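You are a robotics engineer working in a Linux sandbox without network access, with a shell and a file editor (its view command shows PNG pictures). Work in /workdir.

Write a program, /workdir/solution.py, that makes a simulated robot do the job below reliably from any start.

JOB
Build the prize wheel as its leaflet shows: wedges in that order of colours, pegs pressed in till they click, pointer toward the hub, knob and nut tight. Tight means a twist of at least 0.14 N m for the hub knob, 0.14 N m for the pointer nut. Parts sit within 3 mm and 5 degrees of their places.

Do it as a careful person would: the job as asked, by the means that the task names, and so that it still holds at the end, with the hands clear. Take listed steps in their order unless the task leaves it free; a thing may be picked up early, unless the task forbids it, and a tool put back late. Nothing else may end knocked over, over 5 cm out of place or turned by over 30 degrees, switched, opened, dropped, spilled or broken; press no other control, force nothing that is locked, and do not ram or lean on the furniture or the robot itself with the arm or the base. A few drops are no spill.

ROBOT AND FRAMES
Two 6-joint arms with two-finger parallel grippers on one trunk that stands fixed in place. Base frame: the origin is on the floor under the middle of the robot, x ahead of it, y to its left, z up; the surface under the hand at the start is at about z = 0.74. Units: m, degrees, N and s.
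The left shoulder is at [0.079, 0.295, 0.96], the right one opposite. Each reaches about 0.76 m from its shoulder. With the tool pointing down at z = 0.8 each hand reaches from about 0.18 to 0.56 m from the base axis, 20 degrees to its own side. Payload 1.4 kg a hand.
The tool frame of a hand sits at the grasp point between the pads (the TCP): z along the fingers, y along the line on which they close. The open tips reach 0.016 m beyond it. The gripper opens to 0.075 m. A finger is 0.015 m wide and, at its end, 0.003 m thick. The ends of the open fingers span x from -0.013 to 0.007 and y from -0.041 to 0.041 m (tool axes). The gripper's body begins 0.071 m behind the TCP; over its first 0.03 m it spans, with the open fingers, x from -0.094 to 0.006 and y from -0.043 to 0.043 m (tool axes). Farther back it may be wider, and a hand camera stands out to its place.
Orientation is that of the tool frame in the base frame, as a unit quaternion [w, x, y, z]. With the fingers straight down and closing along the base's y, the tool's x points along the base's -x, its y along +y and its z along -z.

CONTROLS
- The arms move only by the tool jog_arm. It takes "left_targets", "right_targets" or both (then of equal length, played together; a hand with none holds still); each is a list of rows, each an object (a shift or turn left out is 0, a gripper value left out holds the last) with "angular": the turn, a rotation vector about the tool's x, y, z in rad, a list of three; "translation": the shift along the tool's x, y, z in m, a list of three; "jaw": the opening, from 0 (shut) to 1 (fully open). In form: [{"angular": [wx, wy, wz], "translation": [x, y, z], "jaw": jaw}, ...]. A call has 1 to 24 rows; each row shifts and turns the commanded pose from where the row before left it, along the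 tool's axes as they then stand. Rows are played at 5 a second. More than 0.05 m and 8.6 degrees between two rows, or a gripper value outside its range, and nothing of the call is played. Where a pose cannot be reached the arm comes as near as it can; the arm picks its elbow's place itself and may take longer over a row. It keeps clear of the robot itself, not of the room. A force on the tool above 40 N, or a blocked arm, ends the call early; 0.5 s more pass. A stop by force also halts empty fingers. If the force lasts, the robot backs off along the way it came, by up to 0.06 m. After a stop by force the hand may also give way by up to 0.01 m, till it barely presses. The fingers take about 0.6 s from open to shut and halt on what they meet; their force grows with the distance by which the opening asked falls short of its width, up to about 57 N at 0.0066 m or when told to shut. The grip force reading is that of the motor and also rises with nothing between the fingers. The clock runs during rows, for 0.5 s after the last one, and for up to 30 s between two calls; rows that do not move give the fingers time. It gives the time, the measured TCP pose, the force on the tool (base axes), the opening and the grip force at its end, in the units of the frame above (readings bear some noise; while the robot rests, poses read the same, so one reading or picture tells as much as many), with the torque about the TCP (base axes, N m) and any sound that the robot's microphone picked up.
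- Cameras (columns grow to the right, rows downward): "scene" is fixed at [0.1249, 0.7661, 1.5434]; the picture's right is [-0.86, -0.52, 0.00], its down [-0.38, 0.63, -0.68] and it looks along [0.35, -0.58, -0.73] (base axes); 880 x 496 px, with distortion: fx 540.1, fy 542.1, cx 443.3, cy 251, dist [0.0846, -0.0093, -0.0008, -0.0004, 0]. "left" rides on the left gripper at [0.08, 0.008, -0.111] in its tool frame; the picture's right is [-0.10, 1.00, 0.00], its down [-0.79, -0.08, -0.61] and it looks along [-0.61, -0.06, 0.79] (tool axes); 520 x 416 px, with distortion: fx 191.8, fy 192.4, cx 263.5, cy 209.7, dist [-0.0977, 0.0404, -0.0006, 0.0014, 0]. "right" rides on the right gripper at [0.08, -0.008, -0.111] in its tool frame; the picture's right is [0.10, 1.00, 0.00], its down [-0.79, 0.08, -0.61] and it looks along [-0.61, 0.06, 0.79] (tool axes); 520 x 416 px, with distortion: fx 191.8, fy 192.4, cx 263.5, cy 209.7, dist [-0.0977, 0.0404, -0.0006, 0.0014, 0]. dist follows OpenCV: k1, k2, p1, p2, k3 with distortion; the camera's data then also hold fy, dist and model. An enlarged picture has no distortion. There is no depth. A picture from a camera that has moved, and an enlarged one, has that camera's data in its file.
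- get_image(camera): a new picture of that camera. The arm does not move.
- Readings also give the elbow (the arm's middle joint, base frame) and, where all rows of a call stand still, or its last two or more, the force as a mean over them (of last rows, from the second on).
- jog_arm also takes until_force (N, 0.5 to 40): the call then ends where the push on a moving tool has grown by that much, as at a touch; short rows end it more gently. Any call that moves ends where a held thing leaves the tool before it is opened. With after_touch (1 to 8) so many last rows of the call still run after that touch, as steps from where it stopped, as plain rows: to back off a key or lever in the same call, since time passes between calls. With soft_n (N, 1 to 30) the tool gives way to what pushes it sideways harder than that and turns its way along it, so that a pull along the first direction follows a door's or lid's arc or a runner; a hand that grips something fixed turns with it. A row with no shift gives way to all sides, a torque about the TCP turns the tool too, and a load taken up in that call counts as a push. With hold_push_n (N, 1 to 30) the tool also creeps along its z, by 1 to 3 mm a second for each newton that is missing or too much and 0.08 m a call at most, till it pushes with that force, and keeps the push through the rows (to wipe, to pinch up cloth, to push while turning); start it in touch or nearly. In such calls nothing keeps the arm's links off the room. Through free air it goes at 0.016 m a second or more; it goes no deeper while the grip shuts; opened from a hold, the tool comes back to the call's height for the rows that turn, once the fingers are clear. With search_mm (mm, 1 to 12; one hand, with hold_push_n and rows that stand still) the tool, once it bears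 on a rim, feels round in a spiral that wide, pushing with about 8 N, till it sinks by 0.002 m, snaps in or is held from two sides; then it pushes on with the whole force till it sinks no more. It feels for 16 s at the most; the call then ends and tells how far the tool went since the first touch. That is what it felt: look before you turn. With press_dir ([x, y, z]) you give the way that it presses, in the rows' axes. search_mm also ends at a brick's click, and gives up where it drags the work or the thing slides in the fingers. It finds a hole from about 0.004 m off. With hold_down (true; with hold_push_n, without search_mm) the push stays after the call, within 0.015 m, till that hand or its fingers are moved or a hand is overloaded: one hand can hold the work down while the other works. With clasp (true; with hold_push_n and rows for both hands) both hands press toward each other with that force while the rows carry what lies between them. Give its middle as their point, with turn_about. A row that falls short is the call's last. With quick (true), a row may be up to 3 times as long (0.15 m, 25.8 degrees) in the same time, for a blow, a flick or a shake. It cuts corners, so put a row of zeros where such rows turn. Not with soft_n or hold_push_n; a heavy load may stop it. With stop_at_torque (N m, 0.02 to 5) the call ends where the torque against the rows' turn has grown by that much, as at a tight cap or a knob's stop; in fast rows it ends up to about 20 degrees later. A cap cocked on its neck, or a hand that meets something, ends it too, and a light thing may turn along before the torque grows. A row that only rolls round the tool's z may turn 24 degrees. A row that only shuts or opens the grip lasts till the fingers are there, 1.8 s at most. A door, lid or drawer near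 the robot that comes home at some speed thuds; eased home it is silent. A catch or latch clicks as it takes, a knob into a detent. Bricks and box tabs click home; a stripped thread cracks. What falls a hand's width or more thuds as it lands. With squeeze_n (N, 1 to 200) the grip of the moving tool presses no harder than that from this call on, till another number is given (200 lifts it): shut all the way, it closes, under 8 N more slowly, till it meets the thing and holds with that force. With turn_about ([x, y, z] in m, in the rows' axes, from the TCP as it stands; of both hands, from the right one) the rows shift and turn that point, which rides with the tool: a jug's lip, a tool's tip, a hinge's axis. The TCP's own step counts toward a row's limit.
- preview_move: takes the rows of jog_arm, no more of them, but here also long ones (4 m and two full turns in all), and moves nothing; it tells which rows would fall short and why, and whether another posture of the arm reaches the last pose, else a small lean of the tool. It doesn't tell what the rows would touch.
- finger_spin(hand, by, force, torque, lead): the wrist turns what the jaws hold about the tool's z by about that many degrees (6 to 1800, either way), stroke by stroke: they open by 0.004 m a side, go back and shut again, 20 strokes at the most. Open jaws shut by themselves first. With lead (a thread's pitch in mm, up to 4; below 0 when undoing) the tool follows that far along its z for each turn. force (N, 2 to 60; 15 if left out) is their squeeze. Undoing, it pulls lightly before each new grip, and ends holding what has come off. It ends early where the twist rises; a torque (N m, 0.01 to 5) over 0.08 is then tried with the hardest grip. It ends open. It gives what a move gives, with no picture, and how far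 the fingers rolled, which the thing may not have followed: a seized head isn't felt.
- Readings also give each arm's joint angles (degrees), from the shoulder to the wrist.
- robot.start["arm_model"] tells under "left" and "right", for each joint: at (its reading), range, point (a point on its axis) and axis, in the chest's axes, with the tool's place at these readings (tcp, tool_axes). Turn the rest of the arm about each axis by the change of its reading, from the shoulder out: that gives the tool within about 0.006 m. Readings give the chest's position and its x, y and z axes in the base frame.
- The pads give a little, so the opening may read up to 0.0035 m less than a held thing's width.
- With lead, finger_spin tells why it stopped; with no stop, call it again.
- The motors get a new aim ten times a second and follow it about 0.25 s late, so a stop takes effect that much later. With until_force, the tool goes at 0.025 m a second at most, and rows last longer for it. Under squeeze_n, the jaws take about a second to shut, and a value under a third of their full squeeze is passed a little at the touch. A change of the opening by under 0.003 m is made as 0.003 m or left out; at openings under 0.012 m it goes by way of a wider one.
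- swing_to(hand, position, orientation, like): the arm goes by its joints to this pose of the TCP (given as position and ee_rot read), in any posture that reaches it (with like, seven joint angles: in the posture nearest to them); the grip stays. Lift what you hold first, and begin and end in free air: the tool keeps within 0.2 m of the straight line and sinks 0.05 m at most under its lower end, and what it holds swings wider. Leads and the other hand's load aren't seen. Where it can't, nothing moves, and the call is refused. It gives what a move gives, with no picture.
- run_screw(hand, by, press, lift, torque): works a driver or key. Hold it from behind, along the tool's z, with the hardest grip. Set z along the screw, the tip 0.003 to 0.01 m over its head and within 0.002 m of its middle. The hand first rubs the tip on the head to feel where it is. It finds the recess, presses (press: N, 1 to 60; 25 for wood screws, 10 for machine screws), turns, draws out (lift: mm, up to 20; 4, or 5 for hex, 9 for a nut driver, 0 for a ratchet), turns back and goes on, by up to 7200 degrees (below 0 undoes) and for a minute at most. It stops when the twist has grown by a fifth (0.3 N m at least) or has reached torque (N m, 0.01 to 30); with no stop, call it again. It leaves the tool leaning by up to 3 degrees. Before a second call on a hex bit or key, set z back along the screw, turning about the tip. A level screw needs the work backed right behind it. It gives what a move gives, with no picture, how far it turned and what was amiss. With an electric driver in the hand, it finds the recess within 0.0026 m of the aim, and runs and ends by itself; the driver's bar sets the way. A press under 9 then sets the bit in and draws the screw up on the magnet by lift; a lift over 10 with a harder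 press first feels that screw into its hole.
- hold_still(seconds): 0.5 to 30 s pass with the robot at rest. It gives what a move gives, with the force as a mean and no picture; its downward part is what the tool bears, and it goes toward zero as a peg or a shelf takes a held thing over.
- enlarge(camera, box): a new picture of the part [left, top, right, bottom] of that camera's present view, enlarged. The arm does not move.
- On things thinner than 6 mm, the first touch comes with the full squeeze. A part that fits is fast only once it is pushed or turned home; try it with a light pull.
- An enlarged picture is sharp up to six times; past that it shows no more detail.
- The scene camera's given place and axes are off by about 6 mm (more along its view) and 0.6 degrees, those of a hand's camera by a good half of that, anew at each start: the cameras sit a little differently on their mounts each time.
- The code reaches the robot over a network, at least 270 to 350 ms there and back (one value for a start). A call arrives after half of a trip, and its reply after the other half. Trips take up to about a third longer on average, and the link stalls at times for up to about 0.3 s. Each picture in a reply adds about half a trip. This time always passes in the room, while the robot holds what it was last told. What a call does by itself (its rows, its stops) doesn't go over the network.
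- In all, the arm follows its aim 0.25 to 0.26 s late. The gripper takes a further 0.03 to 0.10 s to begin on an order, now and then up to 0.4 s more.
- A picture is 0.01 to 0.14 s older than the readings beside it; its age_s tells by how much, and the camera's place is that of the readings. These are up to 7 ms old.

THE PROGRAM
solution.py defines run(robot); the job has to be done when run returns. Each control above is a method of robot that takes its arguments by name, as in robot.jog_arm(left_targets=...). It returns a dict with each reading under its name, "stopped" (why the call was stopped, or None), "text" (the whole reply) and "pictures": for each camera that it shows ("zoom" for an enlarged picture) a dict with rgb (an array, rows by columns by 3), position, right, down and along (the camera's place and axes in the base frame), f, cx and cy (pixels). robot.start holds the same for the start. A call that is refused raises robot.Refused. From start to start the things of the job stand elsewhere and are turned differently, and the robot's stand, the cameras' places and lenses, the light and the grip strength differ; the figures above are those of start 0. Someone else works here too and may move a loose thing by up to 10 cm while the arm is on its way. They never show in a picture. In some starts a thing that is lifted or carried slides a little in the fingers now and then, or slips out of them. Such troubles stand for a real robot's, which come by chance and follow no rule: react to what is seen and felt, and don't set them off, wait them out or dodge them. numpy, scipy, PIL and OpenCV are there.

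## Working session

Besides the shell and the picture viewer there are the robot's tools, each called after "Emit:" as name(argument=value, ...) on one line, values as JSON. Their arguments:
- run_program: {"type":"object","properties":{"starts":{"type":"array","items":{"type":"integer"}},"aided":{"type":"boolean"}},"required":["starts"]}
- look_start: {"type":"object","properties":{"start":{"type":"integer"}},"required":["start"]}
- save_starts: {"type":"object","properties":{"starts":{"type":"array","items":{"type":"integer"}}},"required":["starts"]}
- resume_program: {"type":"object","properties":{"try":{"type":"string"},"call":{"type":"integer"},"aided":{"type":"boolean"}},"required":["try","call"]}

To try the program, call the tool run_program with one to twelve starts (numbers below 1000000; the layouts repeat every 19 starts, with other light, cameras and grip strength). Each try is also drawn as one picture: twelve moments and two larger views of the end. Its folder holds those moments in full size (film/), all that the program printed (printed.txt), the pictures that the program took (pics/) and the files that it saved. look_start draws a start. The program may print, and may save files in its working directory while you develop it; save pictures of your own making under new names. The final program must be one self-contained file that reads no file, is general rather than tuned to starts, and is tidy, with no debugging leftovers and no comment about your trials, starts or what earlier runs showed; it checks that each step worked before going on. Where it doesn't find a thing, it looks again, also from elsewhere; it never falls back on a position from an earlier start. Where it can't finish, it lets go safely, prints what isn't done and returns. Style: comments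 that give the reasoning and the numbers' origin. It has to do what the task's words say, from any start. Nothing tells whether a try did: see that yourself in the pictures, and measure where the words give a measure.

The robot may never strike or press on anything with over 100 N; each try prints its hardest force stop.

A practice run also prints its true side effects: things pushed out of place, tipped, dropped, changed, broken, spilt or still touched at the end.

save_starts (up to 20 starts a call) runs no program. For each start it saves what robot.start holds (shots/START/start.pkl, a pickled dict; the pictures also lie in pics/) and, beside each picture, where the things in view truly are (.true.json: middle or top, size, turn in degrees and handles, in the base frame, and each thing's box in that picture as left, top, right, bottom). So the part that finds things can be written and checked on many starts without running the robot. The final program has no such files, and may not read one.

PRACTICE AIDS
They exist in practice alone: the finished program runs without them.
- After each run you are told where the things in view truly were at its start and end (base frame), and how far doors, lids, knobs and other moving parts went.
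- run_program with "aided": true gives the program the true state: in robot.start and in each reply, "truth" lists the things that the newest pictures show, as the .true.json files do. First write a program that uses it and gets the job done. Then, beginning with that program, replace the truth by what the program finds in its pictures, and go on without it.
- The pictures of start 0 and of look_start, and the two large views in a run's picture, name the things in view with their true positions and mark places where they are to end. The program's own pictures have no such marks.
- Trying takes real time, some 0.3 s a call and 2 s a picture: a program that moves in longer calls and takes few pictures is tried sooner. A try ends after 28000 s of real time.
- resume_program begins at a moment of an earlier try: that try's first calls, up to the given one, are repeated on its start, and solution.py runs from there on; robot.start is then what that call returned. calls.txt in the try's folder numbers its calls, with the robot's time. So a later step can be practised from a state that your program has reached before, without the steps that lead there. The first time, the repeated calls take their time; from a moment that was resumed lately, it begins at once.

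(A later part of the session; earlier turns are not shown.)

```bash
cd /workdir; cat dev/src/30_calib.py dev/src/40_shapes.py dev/src/42_parts.py dev/src/44_kinds.py
```

```text
# ---------------------------------------------------------------------------------------------
# Self-calibration: the joint zeros are off by a degree or so, and the room itself is the target
# ---------------------------------------------------------------------------------------------

def feature_tracks(pictures):
    """Spots seen in three or more pictures, as arrays of picture, spot and undistorted place."""
    sift = cv2.SIFT_create(1800, contrastThreshold=0.015)
    pixels, flats, looks = [], [], []
    for picture in pictures:
        spots, look = sift.detectAndCompute(cv2.cvtColor(picture.rgb, cv2.COLOR_RGB2GRAY), None)
        pixels.append(np.array([spot.pt for spot in spots]) - 0.25)    # SIFT's upsampling offset
        flats.append(picture.undistort(pixels[-1]))
        looks.append(np.sqrt(look / look.sum(1, keepdims=True)))
    first = np.cumsum([0] + [len(flat) for flat in flats])
    links = []
    for i, j in itertools.combinations(range(len(pictures)), 2):
        likeness = looks[i] @ looks[j].T
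        best, rows = likeness.argmax(1), np.arange(len(likeness))
        mutual, nearest = likeness.argmax(0)[best] == rows, 1 - likeness[rows, best]
        likeness[rows, best] = 0
        # Lowe's ratio test; a spot that stays put in the picture lies on the hand itself.
        good = mutual & (nearest < 0.6 * (1 - likeness.max(1))) & (length(pixels[i] - pixels[j][best]) > 4)
        a, b = rows[good], best[good]
        if len(a) >= 20:
            _, fits = cv2.findEssentialMat(flats[i][a], flats[j][b], np.eye(3), cv2.RANSAC, 0.99,
                                           1 / pictures[i].focal[0], 40)
            if fits is not None and fits.sum() >= 20:
                links.append(np.c_[first[i] + a, first[j] + b][fits[:, 0] > 0])
    graph = scipy.sparse.coo_matrix((np.ones(sum(map(len, links))), np.vstack(links).T), (first[-1],) * 2)
    spot = scipy.sparse.csgraph.connected_components(graph, directed=False)[1]
    view = np.repeat(np.arange(len(pictures)), np.diff(first))
    views = np.bincount(np.unique(np.c_[spot, view], axis=0)[:, 0])
    keep = ((views >= 3) & (views == np.bincount(spot)))[spot]
    return view[keep], np.unique(spot[keep], return_inverse=True)[1], np.vstack(flats)[keep]


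def calibrate(arms, pictures):
    """Bundle adjustment with the arms' flaws as unknowns. Returns the median misfit in pixels.

    Each spot is a direction and an inverse distance from the first camera that saw it, which also
    suits spots across the room. Each picture has a little joint error of its own besides.
    """
    view, spot, seen = feature_tracks(pictures)
    count, flaw_count, focal = len(pictures), len(FLAW_SPREAD), pictures[0].focal[0]
    spread = np.r_[np.tile(FLAW_SPREAD, 2), np.tile(0.02 * DEG + 0.4 * BACKLASH, count)]
    unknowns = np.zeros(len(spread))

    def place_cameras(values):
        for arm, flaws in zip(arms, values[:2 * flaw_count].reshape(2, -1)):
            arm.flaws = flaws
        for picture, extra in zip(pictures, values[2 * flaw_count:].reshape(-1, 6)):
            picture.locate(extra)
        return np.array([picture.pose for picture in pictures])

    # The flaws are small, so how they move the cameras is worked out once.
    poses, effect = place_cameras(unknowns), np.zeros((count, 6, len(spread)))
    for k, picture in enumerate(pictures):
        effect[k, :, 2 * flaw_count + 6 * k:][:, :6] = picture.arm.chain.jacobian(picture.joints,
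                                                                                 place_of(poses[k]))
    for k in range(2 * flaw_count):
        moved = place_cameras(1e-4 * np.eye(len(spread))[k])
        effect[:, :, k] = [difference(a, b) / 1e-4 for a, b in zip(moved, poses)]
    effect = effect.reshape(6 * count, -1)

    rays = np.einsum("nij,nj->ni", poses[view, :3, :3], unit(np.c_[seen, np.ones(len(seen))]))
    first = np.unique(spot, return_index=True)[1]
    anchor, direction = place_of(poses)[view[first]], rays[first]
    trials = np.linspace(0.1, 7, 60)
    baseline = anchor[spot] - place_of(poses)[view]
    nearness = trials[np.argmin([np.bincount(spot, np.minimum(length(
        unit(direction[spot] + trial * baseline) - rays), 0.3)) for trial in trials], axis=0)]

    def blocks(values, columns, total):
        return scipy.sparse.bsr_matrix((values, columns, np.arange(len(values) + 1)),
                                       shape=(values.shape[1] * len(values), values.shape[2] * total))

    for round_ in range(30):
        poses = place_cameras(unknowns)
        to_camera = np.swapaxes(poses[view, :3, :3], 1, 2)
        baseline = anchor[spot] - place_of(poses)[view]
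        sight = direction[spot] + nearness[spot, None] * baseline
        local = np.einsum("nij,nj->ni", to_camera, sight)
        depth = np.maximum(local[:, 2:], 0.05)
        misfit = (local[:, :2] / depth - seen) * focal
        scale = max(0.5, 10 * 0.8 ** round_)      # outliers are shed step by step
        weight = 1 / (0.6 * scale * np.sqrt(1 + (length(misfit) / scale) ** 2))
        slope = np.concatenate([np.tile(np.eye(2), (len(seen), 1, 1)), -(local[:, :2] / depth)[..., None]], 2)
        slope = slope * (focal * weight[:, None] / depth)[..., None] @ to_camera
        across = unit(np.cross(direction, [0.3, 0.5, 0.8]))
        tangents = np.stack([across, np.cross(direction, across)], 2)
        by_camera = blocks(np.concatenate([slope @ cross_matrix(sight), -slope * nearness[spot, None, None]], 2),
                           view, count).tocsr()
        by_spot = slope @ np.concatenate([tangents[spot], baseline[..., None]], 2)
        normal = np.tile(np.eye(3), (len(first), 1, 1))
        np.add.at(normal, spot, np.swapaxes(by_spot, 1, 2) @ by_spot)
        loose = blocks(np.linalg.inv(normal), np.arange(len(first)), len(first)).tocsr()
        by_spot = blocks(by_spot, spot, len(first)).tocsr()
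        residual, both = (misfit * weight[:, None]).ravel(), by_camera.T @ by_spot
        reduced = (by_camera.T @ by_camera - both @ loose @ both.T).toarray()
        pull = by_camera.T @ residual - both @ (loose @ (by_spot.T @ residual))
        step = -np.linalg.solve(effect.T @ reduced @ effect + np.diag(spread ** -2.0),
                                effect.T @ pull + unknowns / spread ** 2)
        spot_step = -(loose @ (by_spot.T @ residual + both.T @ (effect @ step))).reshape(-1, 3)
        unknowns = unknowns + step
        direction = unit(direction + np.einsum("nij,nj->ni", tangents, spot_step[:, :2]))
        nearness = np.clip(nearness + np.clip(spot_step[:, 2], -1, 1), 0, 10)
    place_cameras(unknowns)
    return np.median(length(misfit))
# ---------------------------------------------------------------------------------------------
# Shapes, as unions of convex solids. They serve both for seeing and for keeping clear.
# ---------------------------------------------------------------------------------------------

def along_lines(starts, ends, spacing):
    """Points spread along line segments, and for each the number of its segment."""
    counts = np.maximum(np.rint(length(ends - starts) / spacing), 1).astype(int)
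    line = np.repeat(np.arange(len(counts)), counts)
    share = (np.arange(len(line)) - np.repeat(np.cumsum(counts) - counts, counts) + 0.5) / counts[line]
    return starts[line] + share[:, None] * (ends - starts)[line], line


class Solid:
    """The convex hull of corners given in millimetres."""

    def __init__(self, corners, drawn=True):
        hull = ConvexHull(np.asarray(corners, float) * MM)
        self.corners, self.drawn = hull.points[hull.vertices], drawn
        self.planes = hull.equations[np.unique(hull.equations.round(5), axis=0, return_index=True)[1]]
        face, corner = np.nonzero(hull.neighbors > np.arange(len(hull.simplices))[:, None])
        ends = hull.points[hull.simplices[face[:, None], (corner[:, None] + [1, 2]) % 3]]
        normals = hull.equations[np.c_[face, hull.neighbors[face, corner]], :3]
        bent = (normals[:, 0] * normals[:, 1]).sum(1) < 1 - 1e-6
        self.edges = np.concatenate([ends, normals], 1)[bent]    # start, end, two face normals

    def distance(self, points):
        """Negative inside; outside it errs on the small side."""
        return (points @ self.planes[:, :3].T + self.planes[:, 3]).max(-1)

    def hides(self, points, eye, margin):
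        """Whether the solid, grown by margin, lies between each point and the eye."""
        outside = points @ self.planes[:, :3].T + self.planes[:, 3] - margin
        rate = (eye - points) @ self.planes[:, :3].T
        crossing = -outside / np.where(np.abs(rate) < 1e-12, 1e-12, rate)
        enters = np.where(rate < 0, crossing, 0).max(1, initial=0)
        return enters < np.where(rate >= 0, crossing, 1).min(1, initial=1)


class Shape:
    """Solids, and the rims of holes in their top faces (closed lines, in millimetres)."""

    def __init__(self, solids, rims=()):
        self.solids = solids
        self.corners = np.vstack([solid.corners for solid in solids])
        self.size = length(np.ptp(self.corners, axis=0))
        self.rims = [np.asarray(rim, float) * MM for rim in rims]

    def outline(self):
        """Points on every line that may show: place, direction, normals of the two faces, length."""
        lines = [solid.edges for solid in self.solids if solid.drawn]
        owner = np.repeat([k for k, solid in enumerate(self.solids) if solid.drawn], list(map(len, lines)))
        for rim in self.rims:
            ends = np.stack([rim, np.roll(rim, 1, axis=0)], 1)
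            lines.append(np.concatenate([ends, np.tile([UP, [0, 0, 0]], (len(rim), 1, 1))], 1))
        lines = np.vstack(lines)
        owner = np.r_[owner, np.full(len(lines) - len(owner), -1)]
        points, line = along_lines(lines[:, 0], lines[:, 1], np.clip(self.size / 70, 0.7 * MM, 2 * MM))
        keep = np.ones(len(points), bool)
        for k, solid in enumerate(self.solids):    # seams within the union do not show
            keep &= (solid.distance(points) > 0.05 * MM) | (owner[line] == k) | (owner[line] < 0)
        line = line[keep]
        return points[keep], unit(lines[line, 1] - lines[line, 0]), lines[line, 2:]

    def visible_outline(self, eye):
        """Points and directions of the silhouette and of the sharp edges, for an eye in own axes."""
        points, directions, normals = self.outline
        facing = np.einsum("nkj,nj->nk", normals, unit(eye - points))
        sharp = (normals[:, 0] * normals[:, 1]).sum(1) < np.cos(55 * DEG)
        keep = (facing.max(1) > 0) & (sharp | (facing.min(1) < 0))
        points, directions = points[keep], directions[keep]
        keep = ~self.hides(points, eye, -0.1 * MM)
        return points[keep], directions[keep]

    def hides(self, points, eye, margin):
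        return np.any([solid.hides(points, eye, margin) for solid in self.solids], axis=0)

    def distance(self, points):
        return np.min([solid.distance(points) for solid in self.solids], axis=0)


def joined(parts):
    """The shape of several parts that move as one, in the axes of the first."""
    members = [(part.shape, inverse(parts[0].pose) @ part.pose) for part in parts]
    return Shape([Solid(carry(pose, solid.corners) / MM) for shape, pose in members for solid in shape.solids],
                 [carry(pose, rim) / MM for shape, pose in members for rim in shape.rims])


def circle(radius, z, x=0.0, y=0.0, sides=32):
    angle = np.arange(sides) * 2 * np.pi / sides
    return np.c_[x + radius * np.cos(angle), y + radius * np.sin(angle), np.full(sides, z)]


def lathe(*profile, x=0.0, sides=32, drawn=True):
    """Solid of revolution from (radius, height) pairs."""
    return Solid(np.vstack([circle(radius, z, x, 0.0, sides) for radius, z in profile]), drawn)


def mirrored(half, *heights):
    """Corners of an outline that is symmetric about x, at each height."""
    return np.array([[x, sign * y, z] for z in heights for sign in (1, -1) for x, y in half[::sign]])
# The parts, measured in enlarged pictures. Each has its origin under the middle of its hole.
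def ring(radius, bore, height):
    return Shape([lathe((radius, 0), (radius, height), sides=48)], [circle(bore, height)])


def sixfold(corners):
    return [carry(turn(2, k * 60 * DEG), np.asarray(corners, float)) for k in range(6)]


BEARING = ring(16, 5.45, 12)
COLLAR = ring(12, 5.45, 10)
POST = ring(10.5, 6.05, 60)
RIB = carry(turn(2, 30 * DEG), mirrored([(30, 0.45), (79, 0.45)], 12, 17))
DISC = Shape([lathe((80, 0), (80, 12), sides=96), lathe((14, 12), (14, 32)), *map(Solid, sixfold(RIB))],
             [circle(5.3, 32)] + sixfold(circle(4.3, 12, x=62)))
WEDGE = Shape([Solid(mirrored([(-32, 15.3), (8.1, 38.4), (13.6, 26), (16.9, 13.2), (18, 0)], 0, 12))],
              [circle(4.8, 12)])
PEG = Shape([lathe((2.6, 0), (4, 2.6), (4, 22)), lathe((7, 21), (7, 34), (6.6, 35.5), (5.5, 36.6), (4, 37))])
POINTER = Shape([Solid(mirrored([(-50, 0), (-22, 14)], 0, 10)), Solid(mirrored([(-23, 8.1), (10, 8.1)], 0, 10))],
                [mirrored([(-4.4, 4.4), (4.4, 4.4)], 10)])
KNOB = Shape([lathe((9, 0), (9, 14)), lathe((15.2, 13), (15.2, 23.3), (9.1, 28.5), sides=10)],
             [circle(9.1, 28.5, sides=10), circle(15.2, 23.3, sides=10)])
NUT = Shape([lathe((7, 0), (7, 8)), lathe((10.5, 7), (10.5, 19.5))], [circle(3.2, 19.5)])

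# The stand has its origin under the axle and its x toward the square rod.
ROD_X = 102.5
STAND_PLATE = np.array([(-70, 48), (-68.1, 55), (-63, 60.1), (-56, 62), (65.1, 62), (69.7, 61.2), (73.8, 58.9),
                        (116.8, 24.5), (120.6, 19.6), (122, 13.6)])
STAND = Shape([Solid(np.vstack([mirrored(STAND_PLATE, 2.5, 18.5),
                                mirrored(STAND_PLATE * [0.984, 0.976] + [0.4, 0], 20)])),
               lathe((5, 20), (5, 73.5), (4.1, 74.5), sides=24), lathe((3.8, 73.5), (3.8, 82.5), (3, 84.5), sides=24),
               Solid(np.vstack([mirrored([(ROD_X - 4, 4), (ROD_X + 4, 4)], 20, 86.7),
                                mirrored([(ROD_X - 3, 3), (ROD_X + 3, 3)], 88.5)])),
               lathe((2.8, 87.5), (2.8, 98.5), (2, 100), x=ROD_X, sides=24)],
              [mirrored(STAND_PLATE * [0.995, 0.993] + [0.1, 0], 19.5)])


def box(x, y, z):
    return Solid(list(itertools.product(x, y, z)))


@functools.lru_cache(maxsize=None)
def hand_shape(gap_mm):
    """The hand in tool axes, measured in the other hand's pictures. The fingers come first."""
    # Sections of a finger: z, x of its slanting edge, thickness.
    sections = [(16, -4.5, 3), (-10, -29, 7.7), (-36, -54, 17.5), (-48, -72, 23), (-66, -72, 25)]
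    fingers = [Solid([(x, sign * (gap_mm / 2 + y), z) for z, edge, thick in pair
                      for x in (edge, 7.5) for y in (-0.5, thick - 0.5)])
               for pair in zip(sections, sections[1:]) for sign in (1, -1)]
    return Shape(fingers + [box((-98, -70), (-gap_mm / 2 - 25, gap_mm / 2 + 25), (-50, -66)),
                            box((-100, 8), (-47, 47), (-64, -110)), lathe((30, -92), (30, -205), x=-44, sides=12)])


# What the hand's camera cannot see of the hand: itself, its bracket and the wrist motor.
HAND_BACK = [box((72, 102), (-22, 22), (-103, -134)), box((8, 75), (-12, 12), (-112, -134)),
             box((-140, -44), (-32, 32), (-135, -200))]
class Rest:
    """A way of lying on the table, and the places where the fingers can take the part then.

    A bite is (x, y, height of the fingertips, width, headings), in millimetres and degrees in the
    axes of the table under the part; the fingers close across the heading.
    """

    BITE_POINT = 9 * MM    # so far beyond the TCP the pads' overlap with a flat part is centred
    TILTS = np.array([-28, -20, -10, 0, 8, 16, 24, 31, 37, 42]) * DEG

    def __init__(self, bites, pose=None):
        self.upright, self.pose = pose is None, np.eye(4) if pose is None else pose
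        x, y, tip, width, heading, tilt = np.transpose(
            [(*np.multiply(bite[:4], MM), heading * DEG, tilt)
             for bite in bites for heading in bite[4] for tilt in self.TILTS])
        corners = np.array([[7.3, 15.5], [-4.5, 16]]) * MM - [0, self.BITE_POINT]
        drop = (corners @ [np.sin(tilt), np.cos(tilt)]).max(0)
        tools = hand_pose(np.c_[x, y, tip + drop], heading, tilt) @ shift(z=-self.BITE_POINT)
        self.grips, self.widths = inverse(self.pose) @ tools, width    # the tool in the part's axes


def lying(height, middle, slope=0.0):
    """A round part on its side: the point this far up its axis is at that height."""
    return shift(z=height * MM) @ turn(1, (90 + slope) * DEG) @ shift(z=-middle * MM)


class Part:
    """One piece of the kit. period is the turn about its z that maps it onto itself (0: any)."""

    def __init__(self, name, shape, colour, period, rests):
        self.name, self.shape, self.colour, self.period, self.rests = name, shape, colour, period, rests
        self.pose = None       # where it is, or None while that is not known or it is held
        self.rest = rests[0]
        self.fitted = False    # whether it is in its place on the stand
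        self.last_seen = None

    def lose(self, place=None):
        self.last_seen = place_of(self.pose) if place is None else place
        self.pose, self.fitted = None, False

    @property
    def footing(self):
        """The upright frame on the floor under it."""
        up = self.rest.pose[2, :3]
        # A round part on its side may have rolled; that makes no difference.
        spin = 0.0 if self.rest.upright else np.arctan2(*self.pose[2, 1::-1]) - np.arctan2(up[1], up[0])
        frame = self.pose @ turn(2, spin) @ inverse(self.rest.pose)
        return upright(place_of(frame), yaw_of(frame))


# From the leaflet's view from above, anticlockwise, beginning under the pointer.
WEDGE_COLOURS = ("red", "yellow", "blue", "orange", "green", "purple")


def kit():
    """The parts, with the ways in which each can lie on the table, the usual one first."""
    around, along = range(0, 360, 15), (0, 180)

    def round_grip(tip, width):
        return Rest([(0, 0, tip, width, around)])

    # A wedge is taken between its inner edge and its arc, or between a side and the far corner.
    wedge = [Rest([(-7, 0, 4.5, 50, (90, 270)), (-8.5, -9.6, 2.5, 66.6, (30, 210)),
                   (-8.5, 9.6, 2.5, 66.6, (150, 330))])]
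    peg = [Rest([(10.5, 0, 2, 14, along)], lying(7, 18.5))]
    parts = [Part("stand", STAND, "navy", 360 * DEG, [round_grip(42, 10)]),
             Part("bearing", BEARING, "white", 0, [round_grip(2.5, 32)]),
             Part("disc", DISC, "white", 60 * DEG, [round_grip(19, 28)])]
    parts += [Part(colour + " wedge", WEDGE, colour, 360 * DEG, wedge) for colour in WEDGE_COLOURS]
    parts += [Part(f"peg {k + 1}", PEG, "white", 0, peg) for k in range(6)]
    parts += [Part("collar", COLLAR, "yellow", 0, [round_grip(2.5, 24)]),
              Part("knob", KNOB, "red", 0, [round_grip(11, 29)]),
              Part("post", POST, "black", 0, [round_grip(42, 21), Rest([(16, 0, 3, 21, along)], lying(10.5, 30))]),
              Part("pointer", POINTER, "red", 360 * DEG, [Rest([(-4, 0, 2.5, 16.2, along)])]),
              Part("nut", NUT, "black", 0, [round_grip(7, 21)])]
    return {part.name: part for part in parts}
```

```bash
cd /workdir; cat dev/src/45_fit.py dev/src/50_find.py
```

```text
# ---------------------------------------------------------------------------------------------
# Fitting a shape to the edges in a picture
# ---------------------------------------------------------------------------------------------

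EDGE_DIRECTIONS = 8
Sighting = collections.namedtuple("Sighting", "pose information quality")


def edge_strength(across, along):
    """From 0 to 1; slopes count only as far as they run across the line."""
    slope = np.maximum(length(across) - length(along), 0)
    return slope ** 2 / (slope ** 2 + 0.12 ** 2)


def sample(image, pixels):
    pixels = pixels.astype(np.float32)
    return cv2.remap(image, pixels[..., 0], pixels[..., 1], cv2.INTER_LINEAR)


def drawn_lines(picture, shape, pose, screens):
    """Where the shape's lines fall in the picture, their normals there, and how they move with it.

    screens are the (shape, pose) pairs that may stand in the way.
    """
    eye = place_of(picture.pose)
    points, directions = shape.visible_outline(carry(inverse(pose), eye[None])[0])
    points, directions = carry(pose, points), directions @ pose[:3, :3].T
    keep = picture.shows(picture.project(points), 4)
    for other, other_pose in screens:
        back = inverse(other_pose)
        keep[keep] = ~other.hides(carry(back, points[keep]), carry(back, eye[None])[0], 0.3 * MM)
    points, directions = points[keep], directions[keep]
    pixels = picture.project(points)
    slope = np.stack([picture.project(points + 1e-5 * axis) - pixels for axis in np.eye(3)], -1) / 1e-5
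    normals = unit(np.einsum("nij,nj->ni", slope, directions))[:, ::-1] * [1, -1]
    motion = np.concatenate([-slope @ cross_matrix(points - place_of(pose)), slope], -1)
    return pixels, normals, motion


def rough_matches(slopes, pixels, normals, motion, root, scale):
    """The few best of many poses drawn from the prior, as steps from its middle."""
    draws = np.random.default_rng(0).uniform(-2.5, 2.5, (3000, 6)) * np.linspace(0.3, 1, 3000)[:, None] ** 0.3
    steps = draws @ root.T
    some = slice(None, None, len(pixels) // 200 + 1)
    moves = (np.float32(steps) @ np.float32(motion[some]).reshape(-1, 6).T).reshape(len(steps), -1, 2)
    blur = np.clip(0.12 * moves[::10].std(), 0.15 * MM * scale, 6)
    reach = np.abs(moves[::10]).max() + 2 * blur
    low, high = np.maximum(pixels.min(0) - reach, 0).astype(int), (pixels.max(0) + reach).astype(int) + 1
    gx, gy = (slope[low[1]:high[1], low[0]:high[0]] for slope in slopes)
    moved = moves + np.float32(pixels[some] - low)
    direction = np.rint(np.arctan2(normals[some, 1], normals[some, 0]) / np.pi * EDGE_DIRECTIONS)
    score = np.zeros(len(steps))
    for k in range(EDGE_DIRECTIONS):
        lines = direction % EDGE_DIRECTIONS == k
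        if lines.any():
            c, s = np.float32([np.cos(k * np.pi / EDGE_DIRECTIONS), np.sin(k * np.pi / EDGE_DIRECTIONS)])
            strength = edge_strength(c * gx + s * gy, c * gy - s * gx)
            score += sample(cv2.GaussianBlur(strength, (0, 0), blur), moved[:, lines]).sum(1)
    best = []
    for _ in range(3):
        best.append(score.argmax())
        score[length(moves[:, ::7] - moves[best[-1], ::7]).mean(1) < 3 * blur] = -1
    return steps[best], blur


def edges_near(slopes, pixels, normals, reach):
    """Offsets and strengths of the edges along each normal; the strength is 0 but at a peak."""
    offsets = np.arange(-reach, reach + 1.0)
    gx, gy = (sample(slope, pixels[:, None] + offsets[:, None] * normals[:, None]) for slope in slopes)
    c, s = normals.T[:, :, None, None]
    across = c * gx + s * gy
    size, strength = length(across), edge_strength(across, c * gy - s * gx)[:, 1:-1]
    before, here, after = size[:, :-2], size[:, 1:-1], size[:, 2:]
    peak = (here > before) & (here >= after)
    fine = 0.5 * (after - before) / np.maximum(2 * here - before - after, 1e-9)
    # Beside a strong edge, a faint one is mostly its shadow.
    share = here / np.maximum(cv2.dilate(here, np.ones((1, 9))), 1e-9)
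    return offsets[1:-1] + fine * peak, strength * peak * share


def observe(picture, shape, pose, spread, screens=()):
    """Fits the shape near pose, which is uncertain by the covariance spread (turn, then shift).

    Returns the best pose, what the picture tells about it (an inverse covariance), and the share
    of the shape's visible lines that found an edge.
    """
    slopes = picture.slopes
    scale = picture.focal[0] / length(place_of(pose) - place_of(picture.pose))    # pixels per metre
    sharpness = max(0.2 * MM * scale, 0.7)
    pixels, normals, motion = drawn_lines(picture, shape, pose, screens)
    best = Sighting(pose, np.zeros((6, 6)), 0.0)
    if len(pixels) < 20:
        return best
    starts, blur = rough_matches(slopes, pixels, normals, motion, np.linalg.cholesky(spread), scale)
    for step in starts:
        for width in np.geomspace(sharpness + 1.5 * blur, sharpness, 3):
            pixels, normals, motion = drawn_lines(picture, shape, nudged(pose, step), screens)
            if len(pixels) < 20:
                break
            offsets, strength = edges_near(slopes, pixels, normals, int(4 * width) + 2)
            rows, change = np.einsum("ni,nij->nj", normals, motion), np.zeros(6)
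            for _ in range(5):
                pull = strength * np.exp(-0.5 * ((offsets - (rows @ change)[:, None]) / width) ** 2)
                found = pull.sum(1)
                # The errors of neighbouring points go together: all count as some thirty.
                weight = found / (found + 0.2) * min(30 / len(found), 1) / sharpness ** 2
                information = rows.T @ (rows * weight[:, None])
                target = rows.T @ (weight * (pull * offsets).sum(1) / np.maximum(found, 1e-9))
                change = np.linalg.solve(information + inverse(spread), target - np.linalg.solve(spread, step))
            step = step + change
        else:
            quality = np.minimum(found, 1).mean()
            if quality > best.quality:
                best = Sighting(nudged(pose, step), information, quality)
    return best
# ---------------------------------------------------------------------------------------------
# Finding the parts: colours voted into a map of the table, then shapes fitted to the best views
# ---------------------------------------------------------------------------------------------

CELL = 2 * MM
MAP_CORNER, MAP_SIZE = np.array([0.16, -0.6]), (372, 652)    # all that either arm can reach
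CELLS = MAP_CORNER + (np.moveaxis(np.indices(MAP_SIZE), 0, -1) + 0.5) * CELL

# Shades as logarithms of ratios to the table's own colour, which takes out exposure and colour
# cast: brightness, red over green, blue over green.
SHADES = {"table": [(0.1, 0, 0), (-0.1, 0, 0), (-0.38, -0.01, 0)],
          "other": [(0.12, 0.14, -0.08), (-0.3, 0.14, -0.08), (0.3, 0.25, -0.18)],
          "white": [(0.6, 0.11, -0.02), (0.35, 0.1, 0.02), (0.1, 0.1, 0.05)],
          "black": [(-1.05, 0.06, 0.05), (-0.55, 0.09, 0.05)],
          "navy": [(-0.1, -0.02, 0.3), (-0.75, -0.11, 0.4)],
          "red": [(0, 0.6, 0), (-0.5, 0.8, 0)],
          "orange": [(0.2, 0.42, -0.42), (-0.1, 0.55, -0.65)],
          "yellow": [(0.25, 0.15, -0.5), (0, 0.24, -0.85), (-0.3, 0.25, -0.55)],
          "green": [(0.1, -0.32, -0.3), (-0.4, -0.5, -0.45)],
          "blue": [(0.22, -0.26, 0.32), (-0.3, -0.4, 0.42)],
          "purple": [(0.2, 0.28, 0.42), (-0.3, 0.42, 0.62)]}
COLOURS = list(SHADES)
UNSEEN = len(COLOURS)


def at_height(places, height):
    return np.concatenate([places[..., :2], np.broadcast_to(height, places.shape[:-1])[..., None]], -1)


def cell_of(points):
    index = np.floor((points[..., :2] - MAP_CORNER) / CELL).astype(int)
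    return np.clip(index[..., 0], 0, MAP_SIZE[0] - 1), np.clip(index[..., 1], 0, MAP_SIZE[1] - 1)


def grown(image, margin):
    """Each cell takes the largest value within margin of it."""
    width = 2 * int(round(margin / CELL)) + 1
    disc = length(np.moveaxis(np.indices((width, width)) - width // 2, 0, -1)) <= width / 2 - 0.2
    return cv2.dilate(image.astype(np.float32), disc.astype(np.uint8)).astype(image.dtype)


def silhouette(picture, solids, pose):
    mask = np.zeros(picture.rgb.shape[:2], np.uint8)
    for solid in solids:
        pixels = np.clip(picture.project(carry(pose, solid.corners)), -5000, 5000)
        cv2.fillConvexPoly(mask, cv2.convexHull(np.rint(pixels).astype(np.int32)), 1)
    return mask


def shades_of(picture):
    tone = np.log(cv2.GaussianBlur(picture.rgb.astype(np.float32), (0, 0), 0.6) + 12)
    return np.dstack([tone.mean(2), tone[..., 0] - tone[..., 1], tone[..., 2] - tone[..., 1]])


def table_shade(pictures):
    """The table's colour in one camera: most of the middle of the work area is bare table."""
    middle, seen = at_height(np.mgrid[0.4:0.65:0.01, -0.25:0.5:0.01].reshape(2, -1).T, 0.0), []
    for picture in pictures:
        pixels = picture.project(middle)
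        columns, rows = pixels[picture.shows(pixels)].astype(int).T
        seen.append(shades_of(picture)[rows, columns])
    return np.median(np.vstack(seen), axis=0)


def colour_labels(picture):
    """The number of each pixel's colour; UNSEEN where the hand is in the way."""
    shade = shades_of(picture) - picture.arm.table_shade
    hand = cv2.dilate(silhouette(picture, picture.hand.solids, picture.tool), np.ones((7, 7))) > 0
    bare = (length(shade[..., 1:]) < 0.04) & ~hand
    if bare.mean() > 0.03:    # the exposure changes from picture to picture
        shade[..., 0] -= np.median(shade[bare, 0])
    weight = np.float32([0.3, 1, 1])    # light and shadow change the brightness most
    shades = np.float32([s for colour in COLOURS for s in SHADES[colour]]) * weight
    number = np.repeat(np.arange(UNSEEN, dtype=np.uint8), [len(SHADES[colour]) for colour in COLOURS])
    return np.where(hand, UNSEEN, number[(2 * (shade * weight) @ shades.T - (shades ** 2).sum(1)).argmax(2)])


def colour_shares(pictures, height, blanked=()):
    """For each colour and cell, the share of the views that show that colour at this height.

    The blanked parts are left out of the pictures, with what they hide.
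    """
    coarse = at_height(cv2.resize(CELLS, None, fx=0.25, fy=0.25, interpolation=cv2.INTER_AREA), height)
    votes, cells = np.zeros((UNSEEN + 1, *MAP_SIZE), np.float32), np.indices(MAP_SIZE)
    for picture in pictures:
        sight = coarse - place_of(picture.pose)
        ahead = unit(sight) @ picture.pose[:3, 2] > 0.3
        # Near and steep views count most: they are sharp, and little hides in them.
        weight = ahead * np.maximum(-unit(sight)[..., 2], 0) ** 2 / length(sight)
        fine = cv2.resize(np.dstack([picture.project(coarse), weight]).astype(np.float32), MAP_SIZE[::-1])
        blank = np.zeros(picture.labels.shape, np.uint8)
        for part in blanked:
            blank |= silhouette(picture, part.shape.solids, part.pose)
        labels = np.where(cv2.dilate(blank, np.ones((5, 5))), UNSEEN, picture.labels)
        label = cv2.remap(labels, fine[..., 0], fine[..., 1], cv2.INTER_NEAREST, borderValue=UNSEEN)
        votes[label, cells[0], cells[1]] += fine[..., 2]
    return votes[:UNSEEN] / np.maximum(votes[:UNSEEN].sum(0), 1e-6)


def plan_of(shape, pose, corner=MAP_CORNER, size=MAP_SIZE):
    """Height of a shape over each cell, 0 beside it."""
    plan = np.zeros(size, np.float32)
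    for corners in sorted((carry(pose, solid.corners) for solid in shape.solids), key=lambda c: c[:, 2].max()):
        outline = np.rint(((corners[:, 1::-1] - corner[::-1]) / CELL - 0.5) * 16).astype(np.int32)
        cv2.fillConvexPoly(plan, cv2.convexHull(outline), float(corners[:, 2].max()), shift=4)
    return plan


def likely_poses(share, inland, part, rest, floor, count):
    """The best matches of the part's plan in a map of its colour. inland: distance to bare table."""
    period = part.period if rest.upright else 360 * DEG
    yaws = np.arange(0, period, 10 * DEG) if period else [0.0]
    half = int(length(carry(rest.pose, part.shape.corners)[:, :2]).max() / CELL) + 5
    stencils = []
    for yaw in yaws:
        plan = plan_of(part.shape, turn(2, yaw) @ rest.pose, np.full(2, -(half + 0.5) * CELL), (2 * half + 1,) * 2) > 0
        border = grown(plan, 7 * MM) & ~grown(plan, 2 * MM)
        stencils.append(np.float32(plan / plan.sum() - 1.2 * border / border.sum()))
    # What is printed on the leaflet has no bare table near it.
    allowed = inland < scipy.ndimage.distance_transform_edt(plan).max() * CELL + 12 * MM
    blobs, found = scipy.ndimage.label((share > 0.25) & allowed)[0], []
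    padded = np.pad(share, 2 * half)
    for rows, columns in scipy.ndimage.find_objects(blobs):
        if share[rows, columns].sum() > 0.25 * plan.sum():
            window = padded[rows.start + half:rows.stop + 3 * half, columns.start + half:columns.stop + 3 * half]
            scores = np.array([cv2.matchTemplate(window, s, cv2.TM_CCORR) for s in stencils]) * allowed[rows, columns]
            for _ in range(count):
                k, *cell = np.unravel_index(scores.argmax(), scores.shape)
                place = CELLS[rows, columns][tuple(cell)]
                found.append((scores.max(), upright(np.r_[place, floor], yaws[k]) @ rest.pose))
                scores[:, apart(CELLS[rows, columns], place) < max(0.3 * part.shape.size, 12 * MM)] = 0
    return [pose for score, pose in sorted(found, key=lambda find: -find[0])[:count] if score > 0.18]


def spread_of(lean, yaw, level, height):
    """Covariance of a pose from its uncertainties in degrees and millimetres."""
    return np.diag(np.r_[lean * DEG, lean * DEG, yaw * DEG, level * MM, level * MM, height * MM] ** 2)


def best_views(pictures, shape, pose, count):
    """The pictures that show most of the shape, from different sides."""
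    points = carry(pose, shape.corners[::len(shape.corners) // 30 + 1])
    worth = []
    for picture in pictures:
        pixels = picture.project(points)
        columns, rows = pixels[picture.shows(pixels, 6)].astype(int).T
        share = (picture.labels[rows, columns] != UNSEEN).sum() / len(points)
        worth.append(share ** 3 * cv2.contourArea(cv2.convexHull(np.float32(np.clip(pixels, -999, 999)))) ** 0.25)
    sights, worth, chosen = unit(np.array([place_of(p.pose) for p in pictures]) - points.mean(0)), np.array(worth), []
    worth *= np.sqrt(np.maximum(sights[:, 2], 0))
    while len(chosen) < count and worth.max() > 0:
        chosen.append(worth.argmax())
        worth *= np.minimum(length(sights - sights[chosen[-1]]) / 0.5, 1) ** 0.5
    return [pictures[k] for k in chosen]


def fit_to_views(pictures, shape, pose, spread, screens=()):
    """Pose and its covariance after a Kalman update by each picture, and their mean quality."""
    wobble, qualities = spread_of(0.1, 0.1, 0.6, 0.6), []    # of a calibrated camera
    for picture in pictures:
        seen = observe(picture, shape, pose, spread + wobble, [(picture.hand, picture.tool), *screens])
        qualities.append(seen.quality)
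        if seen.quality > 0.35:
            gain = spread @ inverse(spread + wobble)
            left = inverse(seen.information + inverse(spread + wobble))
            pose = nudged(pose, gain @ difference(seen.pose, pose))
            spread = spread - gain @ (spread + wobble - left) @ gain.T
    return pose, spread, np.mean(qualities) if qualities else 0.0


def colour_fit(pictures, shape, pose, colour):
    """From 0 to 1: how far this colour fills the shape in the pictures, and ends at its outline."""
    counts = np.zeros((2, 2))
    for picture in pictures:
        mask = silhouette(picture, shape.solids, pose)
        reach = int(2 * MM * picture.focal[0] / length(place_of(pose) - place_of(picture.pose))) + 1
        near, far = (cv2.dilate(mask, np.ones((3, 3)), iterations=k * reach) for k in (1, 2))
        for count, zone in zip(counts, (mask > 0, far > near)):
            labels = picture.labels[zone]
            count += (labels == COLOURS.index(colour)).sum(), (labels != UNSEEN).sum()
    inside, outside = counts[:, 0] / np.maximum(counts[:, 1], 1)
    return np.sqrt(inside) * (1 - outside)


def is_taken(shape, pose, parts):
    core = carry(pose, shape.corners.mean(0)[None])
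    return any(part.shape.distance(carry(inverse(part.pose), core))[0] < 4 * MM for part in parts)


class Plan:
    """The colours of what lies on a floor at this height, give or take doubt millimetres."""

    def __init__(self, pictures, floor=0.0, doubt=2.0):
        self.pictures, self.floor, self.doubt = pictures, floor, doubt
        # In slanting views a part hides the table behind it; only its plan has its colour at both heights.
        low, high = (colour_shares(pictures, floor + height) for height in (3 * MM, 10 * MM))
        self.shares = dict(zip(COLOURS, np.minimum(low, high)))
        self.inland = scipy.ndimage.distance_transform_edt(low[0] < 0.4) * CELL

    def candidates(self, part, count, known):
        """Where such a part may be, as (merit, pose, rest), best first."""
        shape, finds = part.shape, []
        spread = spread_of(0.7, 20 if shape is DISC else 0.4 / max(shape.size, 0.05), 2.5, self.doubt)
        for rest in part.rests:
            for pose in likely_poses(self.shares[part.colour], self.inland, part, rest, self.floor, count + 4):
                views = [] if is_taken(shape, pose, known) else best_views(self.pictures, shape, pose, 3)
                if colour_fit(views, shape, pose, part.colour) > 0.35:
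                    pose, _, quality = fit_to_views(views, shape, pose, spread)
                    finds.append((quality * colour_fit(views, shape, pose, part.colour), pose, rest))
        return sorted(finds, key=lambda find: -find[0])


def level(arms, pictures, parts):
    """Moves the frame so that the table is at z = 0, going by the parts that lie on it."""
    feet = np.array([place_of(part.footing) for part in parts if part.pose is not None])
    rows, weight = np.c_[np.ones(len(feet)), feet[:, :2] - [0.5, 0]], np.ones(len(feet))
    for _ in range(5):    # the last term: the robot's stand leans by a degree at most
        plane = np.linalg.solve(rows.T @ (rows * weight[:, None]) + np.diag([0, 1, 1]) * (MM / DEG) ** 2,
                                rows.T @ (weight * feet[:, 2]))
        weight = 1 / (1 + ((feet[:, 2] - rows @ plane) / (1.5 * MM)) ** 2)
    correction = shift(0.5) @ rigid([-plane[2], plane[1], 0], [0, 0, -plane[0]]) @ shift(-0.5)
    for arm in arms:
        arm.reseat(correction)
    for thing in pictures + [part for part in parts if part.pose is not None]:
        thing.pose = correction @ thing.pose
    for picture in pictures:
        picture.tool = correction @ picture.tool
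```

```bash
cd /workdir; cat dev/src/55_bench.py dev/src/60_plan.py dev/src/62_model.py
```

```text
# ---------------------------------------------------------------------------------------------
# What stands in the way, as heights over the table
# ---------------------------------------------------------------------------------------------

def table_and_fixtures(pictures, parts):
    """Which cells are table, and how high the things on it are that do not belong to the kit."""
    shares = colour_shares(pictures, 0.0, parts)
    bare = scipy.ndimage.binary_opening(shares[0] > 0.5, iterations=2)
    blobs = scipy.ndimage.label(bare)[0]
    bare = blobs == np.bincount(blobs[bare]).argmax()
    # The top is a rectangle; its near edge gives the direction.
    columns = np.nonzero(bare.sum(0) > 25)[0]
    edge = CELLS[bare.argmax(0)[columns], columns]
    along_x, along_y = cv2.fitLine(np.float32(edge / MM), cv2.DIST_L1, 0, 0.01, 0.001)[:2, 0]
    depth, side = CELLS @ [1, -along_x / along_y], CELLS @ [along_x / along_y, 1]
    front = np.median(edge @ [1, -along_x / along_y])
    left, right = np.percentile(side[bare], [99.8, 0.2])
    inside = np.minimum(depth - front, np.minimum(left - side, side - right))
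    solid = scipy.ndimage.binary_opening((shares[1:].sum(0) > 0.7) & (inside > 8 * MM), iterations=3)
    solid = scipy.ndimage.binary_closing(np.pad(solid, 5, "edge"), iterations=4)[5:-5, 5:-5]
    # A thing ends where the views see bare table past it ...
    heights, below = np.zeros(MAP_SIZE, np.float32), solid
    for low, high in itertools.pairwise(np.array([0, 16, 21, 27, 35, 50, 75, 110, 300]) * MM):
        below = below & (colour_shares(pictures, low)[0] < 0.4) if low else below
        heights[below] = high
    # ... which none does past the leaflet, but that leans back by 37 degrees.
    run = np.cumsum(solid, 0)
    run = (run - np.maximum.accumulate(run * ~solid, 0)) * CELL
    heights = np.minimum(scipy.ndimage.grey_closing(heights, 21) * solid, 16 * MM + 1.5 * run).astype(np.float32)
    heights[CELLS[..., 0] < 0.19] = 0.17    # the plate that carries the arms
    return inside, heights


def skin(solids, spacing):
    """Points spread over the surfaces of these solids."""
    points = []
    for solid in solids:
        ends = zip(solid.corners.min(0), solid.corners.max(0))
        grid = np.stack(np.meshgrid(*(np.arange(low, high, spacing) for low, high in ends)), -1).reshape(-1, 3)
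        depth = solid.distance(grid)
        points += [solid.corners, along_lines(solid.edges[:, 0], solid.edges[:, 1], spacing)[0],
                   grid[(depth < 1e-6) & (depth > -spacing)]]
    points = np.vstack(points)
    return points[np.unique(np.rint(points / (0.6 * spacing)), axis=0, return_index=True)[1]]


@functools.lru_cache(maxsize=None)
def hand_skin(gap_mm):
    """Points on the hand, each with its rank: the farther from the tips, the more room it gets."""
    solids = hand_shape(gap_mm).solids
    groups = skin(solids[:2], 3 * MM), skin(solids[2:8], 6 * MM), skin(solids[8:] + HAND_BACK, 12 * MM)
    return np.vstack(groups), np.repeat([0, 1, 2], list(map(len, groups)))


class Obstacles:
    """Whatever is clear of these heights can also go straight up."""

    # Room beside and under the hand, by ease and by rank. The last is for travelling, when the soft
    # wrist trails the other joints by up to 15 mm.
    ROOM = np.array([(2, 0.5), (4, 1.5), (8, 6), (14, 11), (25, 20)]) * MM
    LAYER = np.array([(0, 1, 2), (1, 2, 3), (4, 4, 4)])

    def __init__(self, fixtures, parts):
        self.heights = np.max([fixtures] + [plan_of(part.shape, part.pose) for part in parts], axis=0)
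        self.layers = np.array([grown(self.heights, beside) + under for beside, under in self.ROOM])

    def clears(self, tools, gap, ease=0, load=None):
        """For each tool pose, whether the hand is clear. ease: 0 barely, 1 well, 2 for travelling."""
        points, rank = hand_skin(2 * round(gap / 2 / MM))
        if load is not None:
            points, rank = np.vstack([points, load]), np.r_[rank, np.zeros(len(load), int)]
        places = carry(tools, points)
        return (places[..., 2] > self.layers[(self.LAYER[ease, rank], *cell_of(places))]).all(-1)
# ---------------------------------------------------------------------------------------------
# Choosing the arm, the grip and, where one grip will not do, a spot to put the part down between
# ---------------------------------------------------------------------------------------------

Leg = collections.namedtuple("Leg", "cost arm grip goal final")
OPENINGS = np.array([9, 4]) * MM     # room beside each finger: as liked, and the least
REGRIP_COST = 2.5                    # in the units of strain()


def opened(width, room):
    return np.minimum(width + 2 * room, FULL_GAP)


def strain(arm, tools, rise=0.03):
    """How awkward it is to bring the tool down to each pose from this high; inf if impossible."""
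    q = arm.chain.joints(tools)
    slack = np.minimum(arm.slack(q), arm.slack(arm.chain.joints(shift(z=rise) @ tools)) + 2 * DEG)
    tilt = np.pi - lean_of(tools)
    cost = (0.4 * (tilt / (30 * DEG)) ** 2 + 3 * np.maximum(1 - slack / (16 * DEG), 0) ** 2
            + 0.15 * q[..., 5] ** 2 + 0.3 * q[..., 4] ** 2)
    return np.where(slack > 3 * DEG, cost, np.inf)


def crowding(obstacles, tools, widths, wanted):
    """What the neighbours add to the cost of the wanted tool poses, with the fingers opened."""
    cost, widths = np.full(wanted.shape, np.inf), np.broadcast_to(widths, wanted.shape)
    for width in np.unique(widths[wanted]):
        these = wanted & (widths == width)
        _, first, back = np.unique(tools[these].round(4) + 0.0, axis=0, return_index=True, return_inverse=True)
        poses, extra = tools[these][first], np.full(len(first), np.inf)
        for price, room, ease in ((0, OPENINGS[0], 1), (0.7, OPENINGS[1], 1), (2, OPENINGS[1], 0)):
            left = np.nonzero(np.isinf(extra))[0]
            for batch in np.array_split(left, len(left) // 200 + 1):
                extra[batch[obstacles.clears(poses[batch], opened(width, room), ease)]] = price
        cost[these] = extra[back]
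    return cost


def grip_costs(arms, obstacles, rest, poses, rise=0.03):
    """By arm, pose of the part and grip. Without obstacles, only the reach counts."""
    tools = poses[:, None] @ rest.grips
    cost = np.array([strain(arm, tools, rise) for arm in arms])
    if obstacles is not None:
        cost += crowding(obstacles, tools, rest.widths, np.isfinite(cost).any(0))
    return cost


def free_spots(arms, room, part):
    """Poses on the table where the part could wait, with their costs. room: map of the free radius."""
    lie = inverse(part.footing) @ part.pose
    spare = (room - length(carry(lie, part.shape.corners)[:, :2]).max())[::8, ::8]
    places = CELLS[::8, ::8][spare > 10 * MM]
    cost = 2 * np.maximum(1 - spare[spare > 10 * MM] / 0.05, 0) ** 2 + 1.5 * apart(places, place_of(part.pose))
    # Half of the spots are for the left hand's reach, half for the right's, some for both.
    far = np.array([np.maximum(apart(places, arm.chain.base) - 0.45, 0) for arm in arms])
    keep = np.unique([np.argsort(cost + 12 * f)[:24:2] for f in (far[0], far[1], far.max(0), far.min(0))])
    yaws = np.arange(0, 360, 20) * DEG if part.period or not part.rest.upright else np.zeros(1)
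    poses = upright(at_height(places[keep], 0.0)[:, None], yaws) @ lie
    return poses.reshape(-1, 4, 4), np.repeat(cost[keep], len(yaws))


def first_leg(arms, obstacles, room, part, finish, goals, direct=True):
    """The first move of the cheapest way to one of the goals; finish holds their grip_costs."""
    rest, pose = part.rest, part.pose
    start = grip_costs(arms, obstacles, rest, pose[None])
    total = start + finish if direct else np.full(finish.shape, np.inf)
    side, goal, grip = np.unravel_index(total.argmin(), total.shape)
    best = Leg(total.min(), arms[side], grip, goals[goal], True)
    finish = finish.min(1, keepdims=True)
    if best.cost <= start.min() + finish.min() + REGRIP_COST:
        return best
    spots, prices = free_spots(arms, room, part)
    between = grip_costs(arms, None, rest, spots)
    bounds = (start + between).min((0, 2)) + (between + finish).min((0, 2)) + prices + REGRIP_COST
    for k in np.argsort(bounds)[:150]:
        if bounds[k] >= best.cost - 0.1:
            break
        costs = grip_costs(arms, obstacles, rest, spots[k][None])
        cost = (start + costs).min() + (costs + finish).min() + prices[k] + REGRIP_COST
        if cost < best.cost:
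            side, _, grip = np.unravel_index((start + costs).argmin(), start.shape)
            best = Leg(cost, arms[side], grip, spots[k], False)
    return best
# ---------------------------------------------------------------------------------------------
# The state of the work
# ---------------------------------------------------------------------------------------------

HOLE_RADIUS = 62 * MM
SPINS = turn(2, np.arange(0, 360, 15) * DEG)
# Where each part sits on the stand, and how far above that it slips onto its shaft or into its hole.
SEATS = {"bearing": (0, 20.8, 63.7), "disc": (0, 32.8, 51.7), "collar": (0, 64.8, 19.7), "knob": (0, 74.8, 9.7),
         "post": (ROD_X, 20.3, 79.7), "pointer": (ROD_X, 80.3, 19.7), "nut": (ROD_X, 90.3, 9.7)}
WEDGE_SEAT, WEDGE_ENTRY, PEG_SEAT, PEG_ENTRY = 12 * MM, 12 * MM, 3 * MM, 21 * MM    # over the disc's underside


class Bench:
    """Where everything is believed to be."""

    def __init__(self, arms):
        self.arms, self.parts = arms, kit()
        self.stand, self.disc = self.parts["stand"], self.parts["disc"]
        self.inside = self.fixtures = None
        self.floor = 0.0
        self.reserved = np.zeros(MAP_SIZE, bool)    # kept free for the stand

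    def placed(self, but=()):
        return [part for part in self.parts.values() if part.pose is not None and part not in but]

    def obstacles(self, but=()):
        return Obstacles(self.fixtures, self.placed(but))

    def room(self, obstacles):
        """For each cell, how far it is to the next thing or to the table's edge."""
        free = scipy.ndimage.distance_transform_edt((obstacles.heights == 0) & ~self.reserved) * CELL
        return np.minimum(free, self.inside - 10 * MM)

    def wheel(self):
        return [part for part in self.placed() if part.fitted and part.shape in (DISC, WEDGE, PEG)]

    def assembly(self):
        return [self.stand] + [part for part in self.placed([self.stand]) if part.fitted]

    def height_of(self, part):
        """Of the stand, or of the disc on it, as first measured from many sides."""
        return self.floor + (SEATS["disc"][1] * MM if part is self.disc else 0.0)

    def move_together(self, parts, pose):
        """Puts the first of these parts at pose, and the others with it."""
        change = pose @ inverse(parts[0].pose)
        for part in parts:
            part.pose = change @ part.pose

    def seats(self, part):
        """The poses in which the part is where it belongs, and its way down to them."""
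        if part.shape is WEDGE:
            first = next((other for other in self.wheel() if other.shape is WEDGE), None)
            if first is None:
                return self.free_holes(WEDGE) @ shift(z=WEDGE_SEAT), WEDGE_ENTRY
            onward = WEDGE_COLOURS.index(part.colour) - WEDGE_COLOURS.index(first.colour)
            slot = np.rint(yaw_of(inverse(self.disc.pose) @ first.pose) / (60 * DEG)) + onward
            return (self.disc.pose @ turn(2, slot * 60 * DEG) @ shift(HOLE_RADIUS, 0, WEDGE_SEAT))[None], WEDGE_ENTRY
        if part.shape is PEG:
            return (self.free_holes(PEG)[:, None] @ shift(z=PEG_SEAT) @ SPINS).reshape(-1, 4, 4), PEG_ENTRY
        x, z, entry = np.array(SEATS[part.name]) * MM
        # The pointer's tip is on its -x, where the hub is; the disc may have any turn.
        return self.stand.pose @ shift(x, 0, z) @ (SPINS[:1] if part.shape is POINTER else SPINS), entry

    def free_holes(self, shape):
        holes = self.disc.pose @ turn(2, np.arange(6) * 60 * DEG) @ shift(HOLE_RADIUS)
        filled = [place_of(part.pose) for part in self.wheel() if part.shape is shape]
        return np.array([hole for hole in holes if all(apart(place_of(hole), f) > 0.02 for f in filled)])

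    def plan(self, part):
        """The next move that brings the part nearer to its seat."""
        obstacles, (goals, entry) = self.obstacles([part]), self.seats(part)
        # Fingers let go of a peg or a screwed part before it is home.
        lift = {PEG: 9 * MM, KNOB: 8 * MM, NUT: 8 * MM}.get(part.shape, 0.0)
        finish = grip_costs(self.arms, obstacles, part.rest, shift(z=lift) @ goals, entry - lift + 0.02)
        return first_leg(self.arms, obstacles, self.room(obstacles), part, finish, goals)

    def choose_site(self):
        """A pose for the stand where knob and nut can be turned from straight above, the table it
        needs on the way and there, and the parts that lie on that."""
        home, loose = self.stand.pose, self.placed([self.stand])
        edge = carry(home, along_lines(*np.array([mirrored(STAND_PLATE, 0), np.roll(mirrored(STAND_PLATE, 0), 1, 0)]) * MM,
                                       4 * MM)[0])
        moves = at_height(np.mgrid[-0.24:0.01:0.01, -0.12:0.125:0.01].reshape(2, -1).T, 0.0)
        sites = upright(moves) @ home
        cost = np.zeros(len(sites))
        for x, z in ((0, 0.115), (ROD_X * MM, 0.12)):
            tops = place_of(sites @ shift(x, 0, z))
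            cost += np.min([strain(arm, hand_pose(tops, np.arctan2(*(tops - arm.chain.base).T[1::-1]), 0.0), 0.01)
                            for arm in self.arms], axis=0)
        cost += 8 * np.maximum(np.max([apart(place_of(sites), arm.chain.base) for arm in self.arms], 0) - 0.5, 0)
        swept = edge + moves[:, None, None] * np.linspace(0, 1, 25)[:, None, None]
        cost[(grown(self.fixtures, 6 * MM)[cell_of(swept[:, 2:])] > 0).any((1, 2))] = np.inf
        cost[self.inside[cell_of(swept[:, -1])].min(1) < 6 * MM] = np.inf
        in_way = []
        for part in loose:
            away = scipy.ndimage.distance_transform_edt(plan_of(part.shape, part.pose) == 0) * CELL
            near = away[cell_of(swept)].min(2)
            in_way.append((near[:, 2:].min(1) < 7 * MM) | (near[:, -1] < 14 * MM)
                          | (away[cell_of(place_of(sites))] < 0.09))
            cost += in_way[-1] * (0.3 + 5 * part.shape.size)
        k = cost.argmin()
        if np.isinf(cost[k]):
            raise Trouble("there is no place for the stand within reach")
        needed = np.any([plan_of(STAND, upright(moves[k] * share) @ home) > 0 for share in np.linspace(0, 1, 9)], 0)
        needed = grown(needed | (apart(CELLS, place_of(sites[k])) < 0.08), 10 * MM)
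        return sites[k], needed, [part for part, blocks in zip(loose, in_way) if blocks[k]]

    def plan_aside(self, part, site):
        """A move that gets the part out of the stand's way, to where it is handy later."""
        obstacles = self.obstacles([part])
        # What matters of its seat is about where it is and which way up.
        goals = site @ shift(ROD_X * MM * (part.name in ("post", "pointer", "nut")), 0, 0.06) @ SPINS
        goals = goals[:1] if part.shape is POINTER else goals
        finish = grip_costs(self.arms, None, part.rest, goals)
        return first_leg(self.arms, obstacles, self.room(obstacles), part, finish, goals, direct=False)
```

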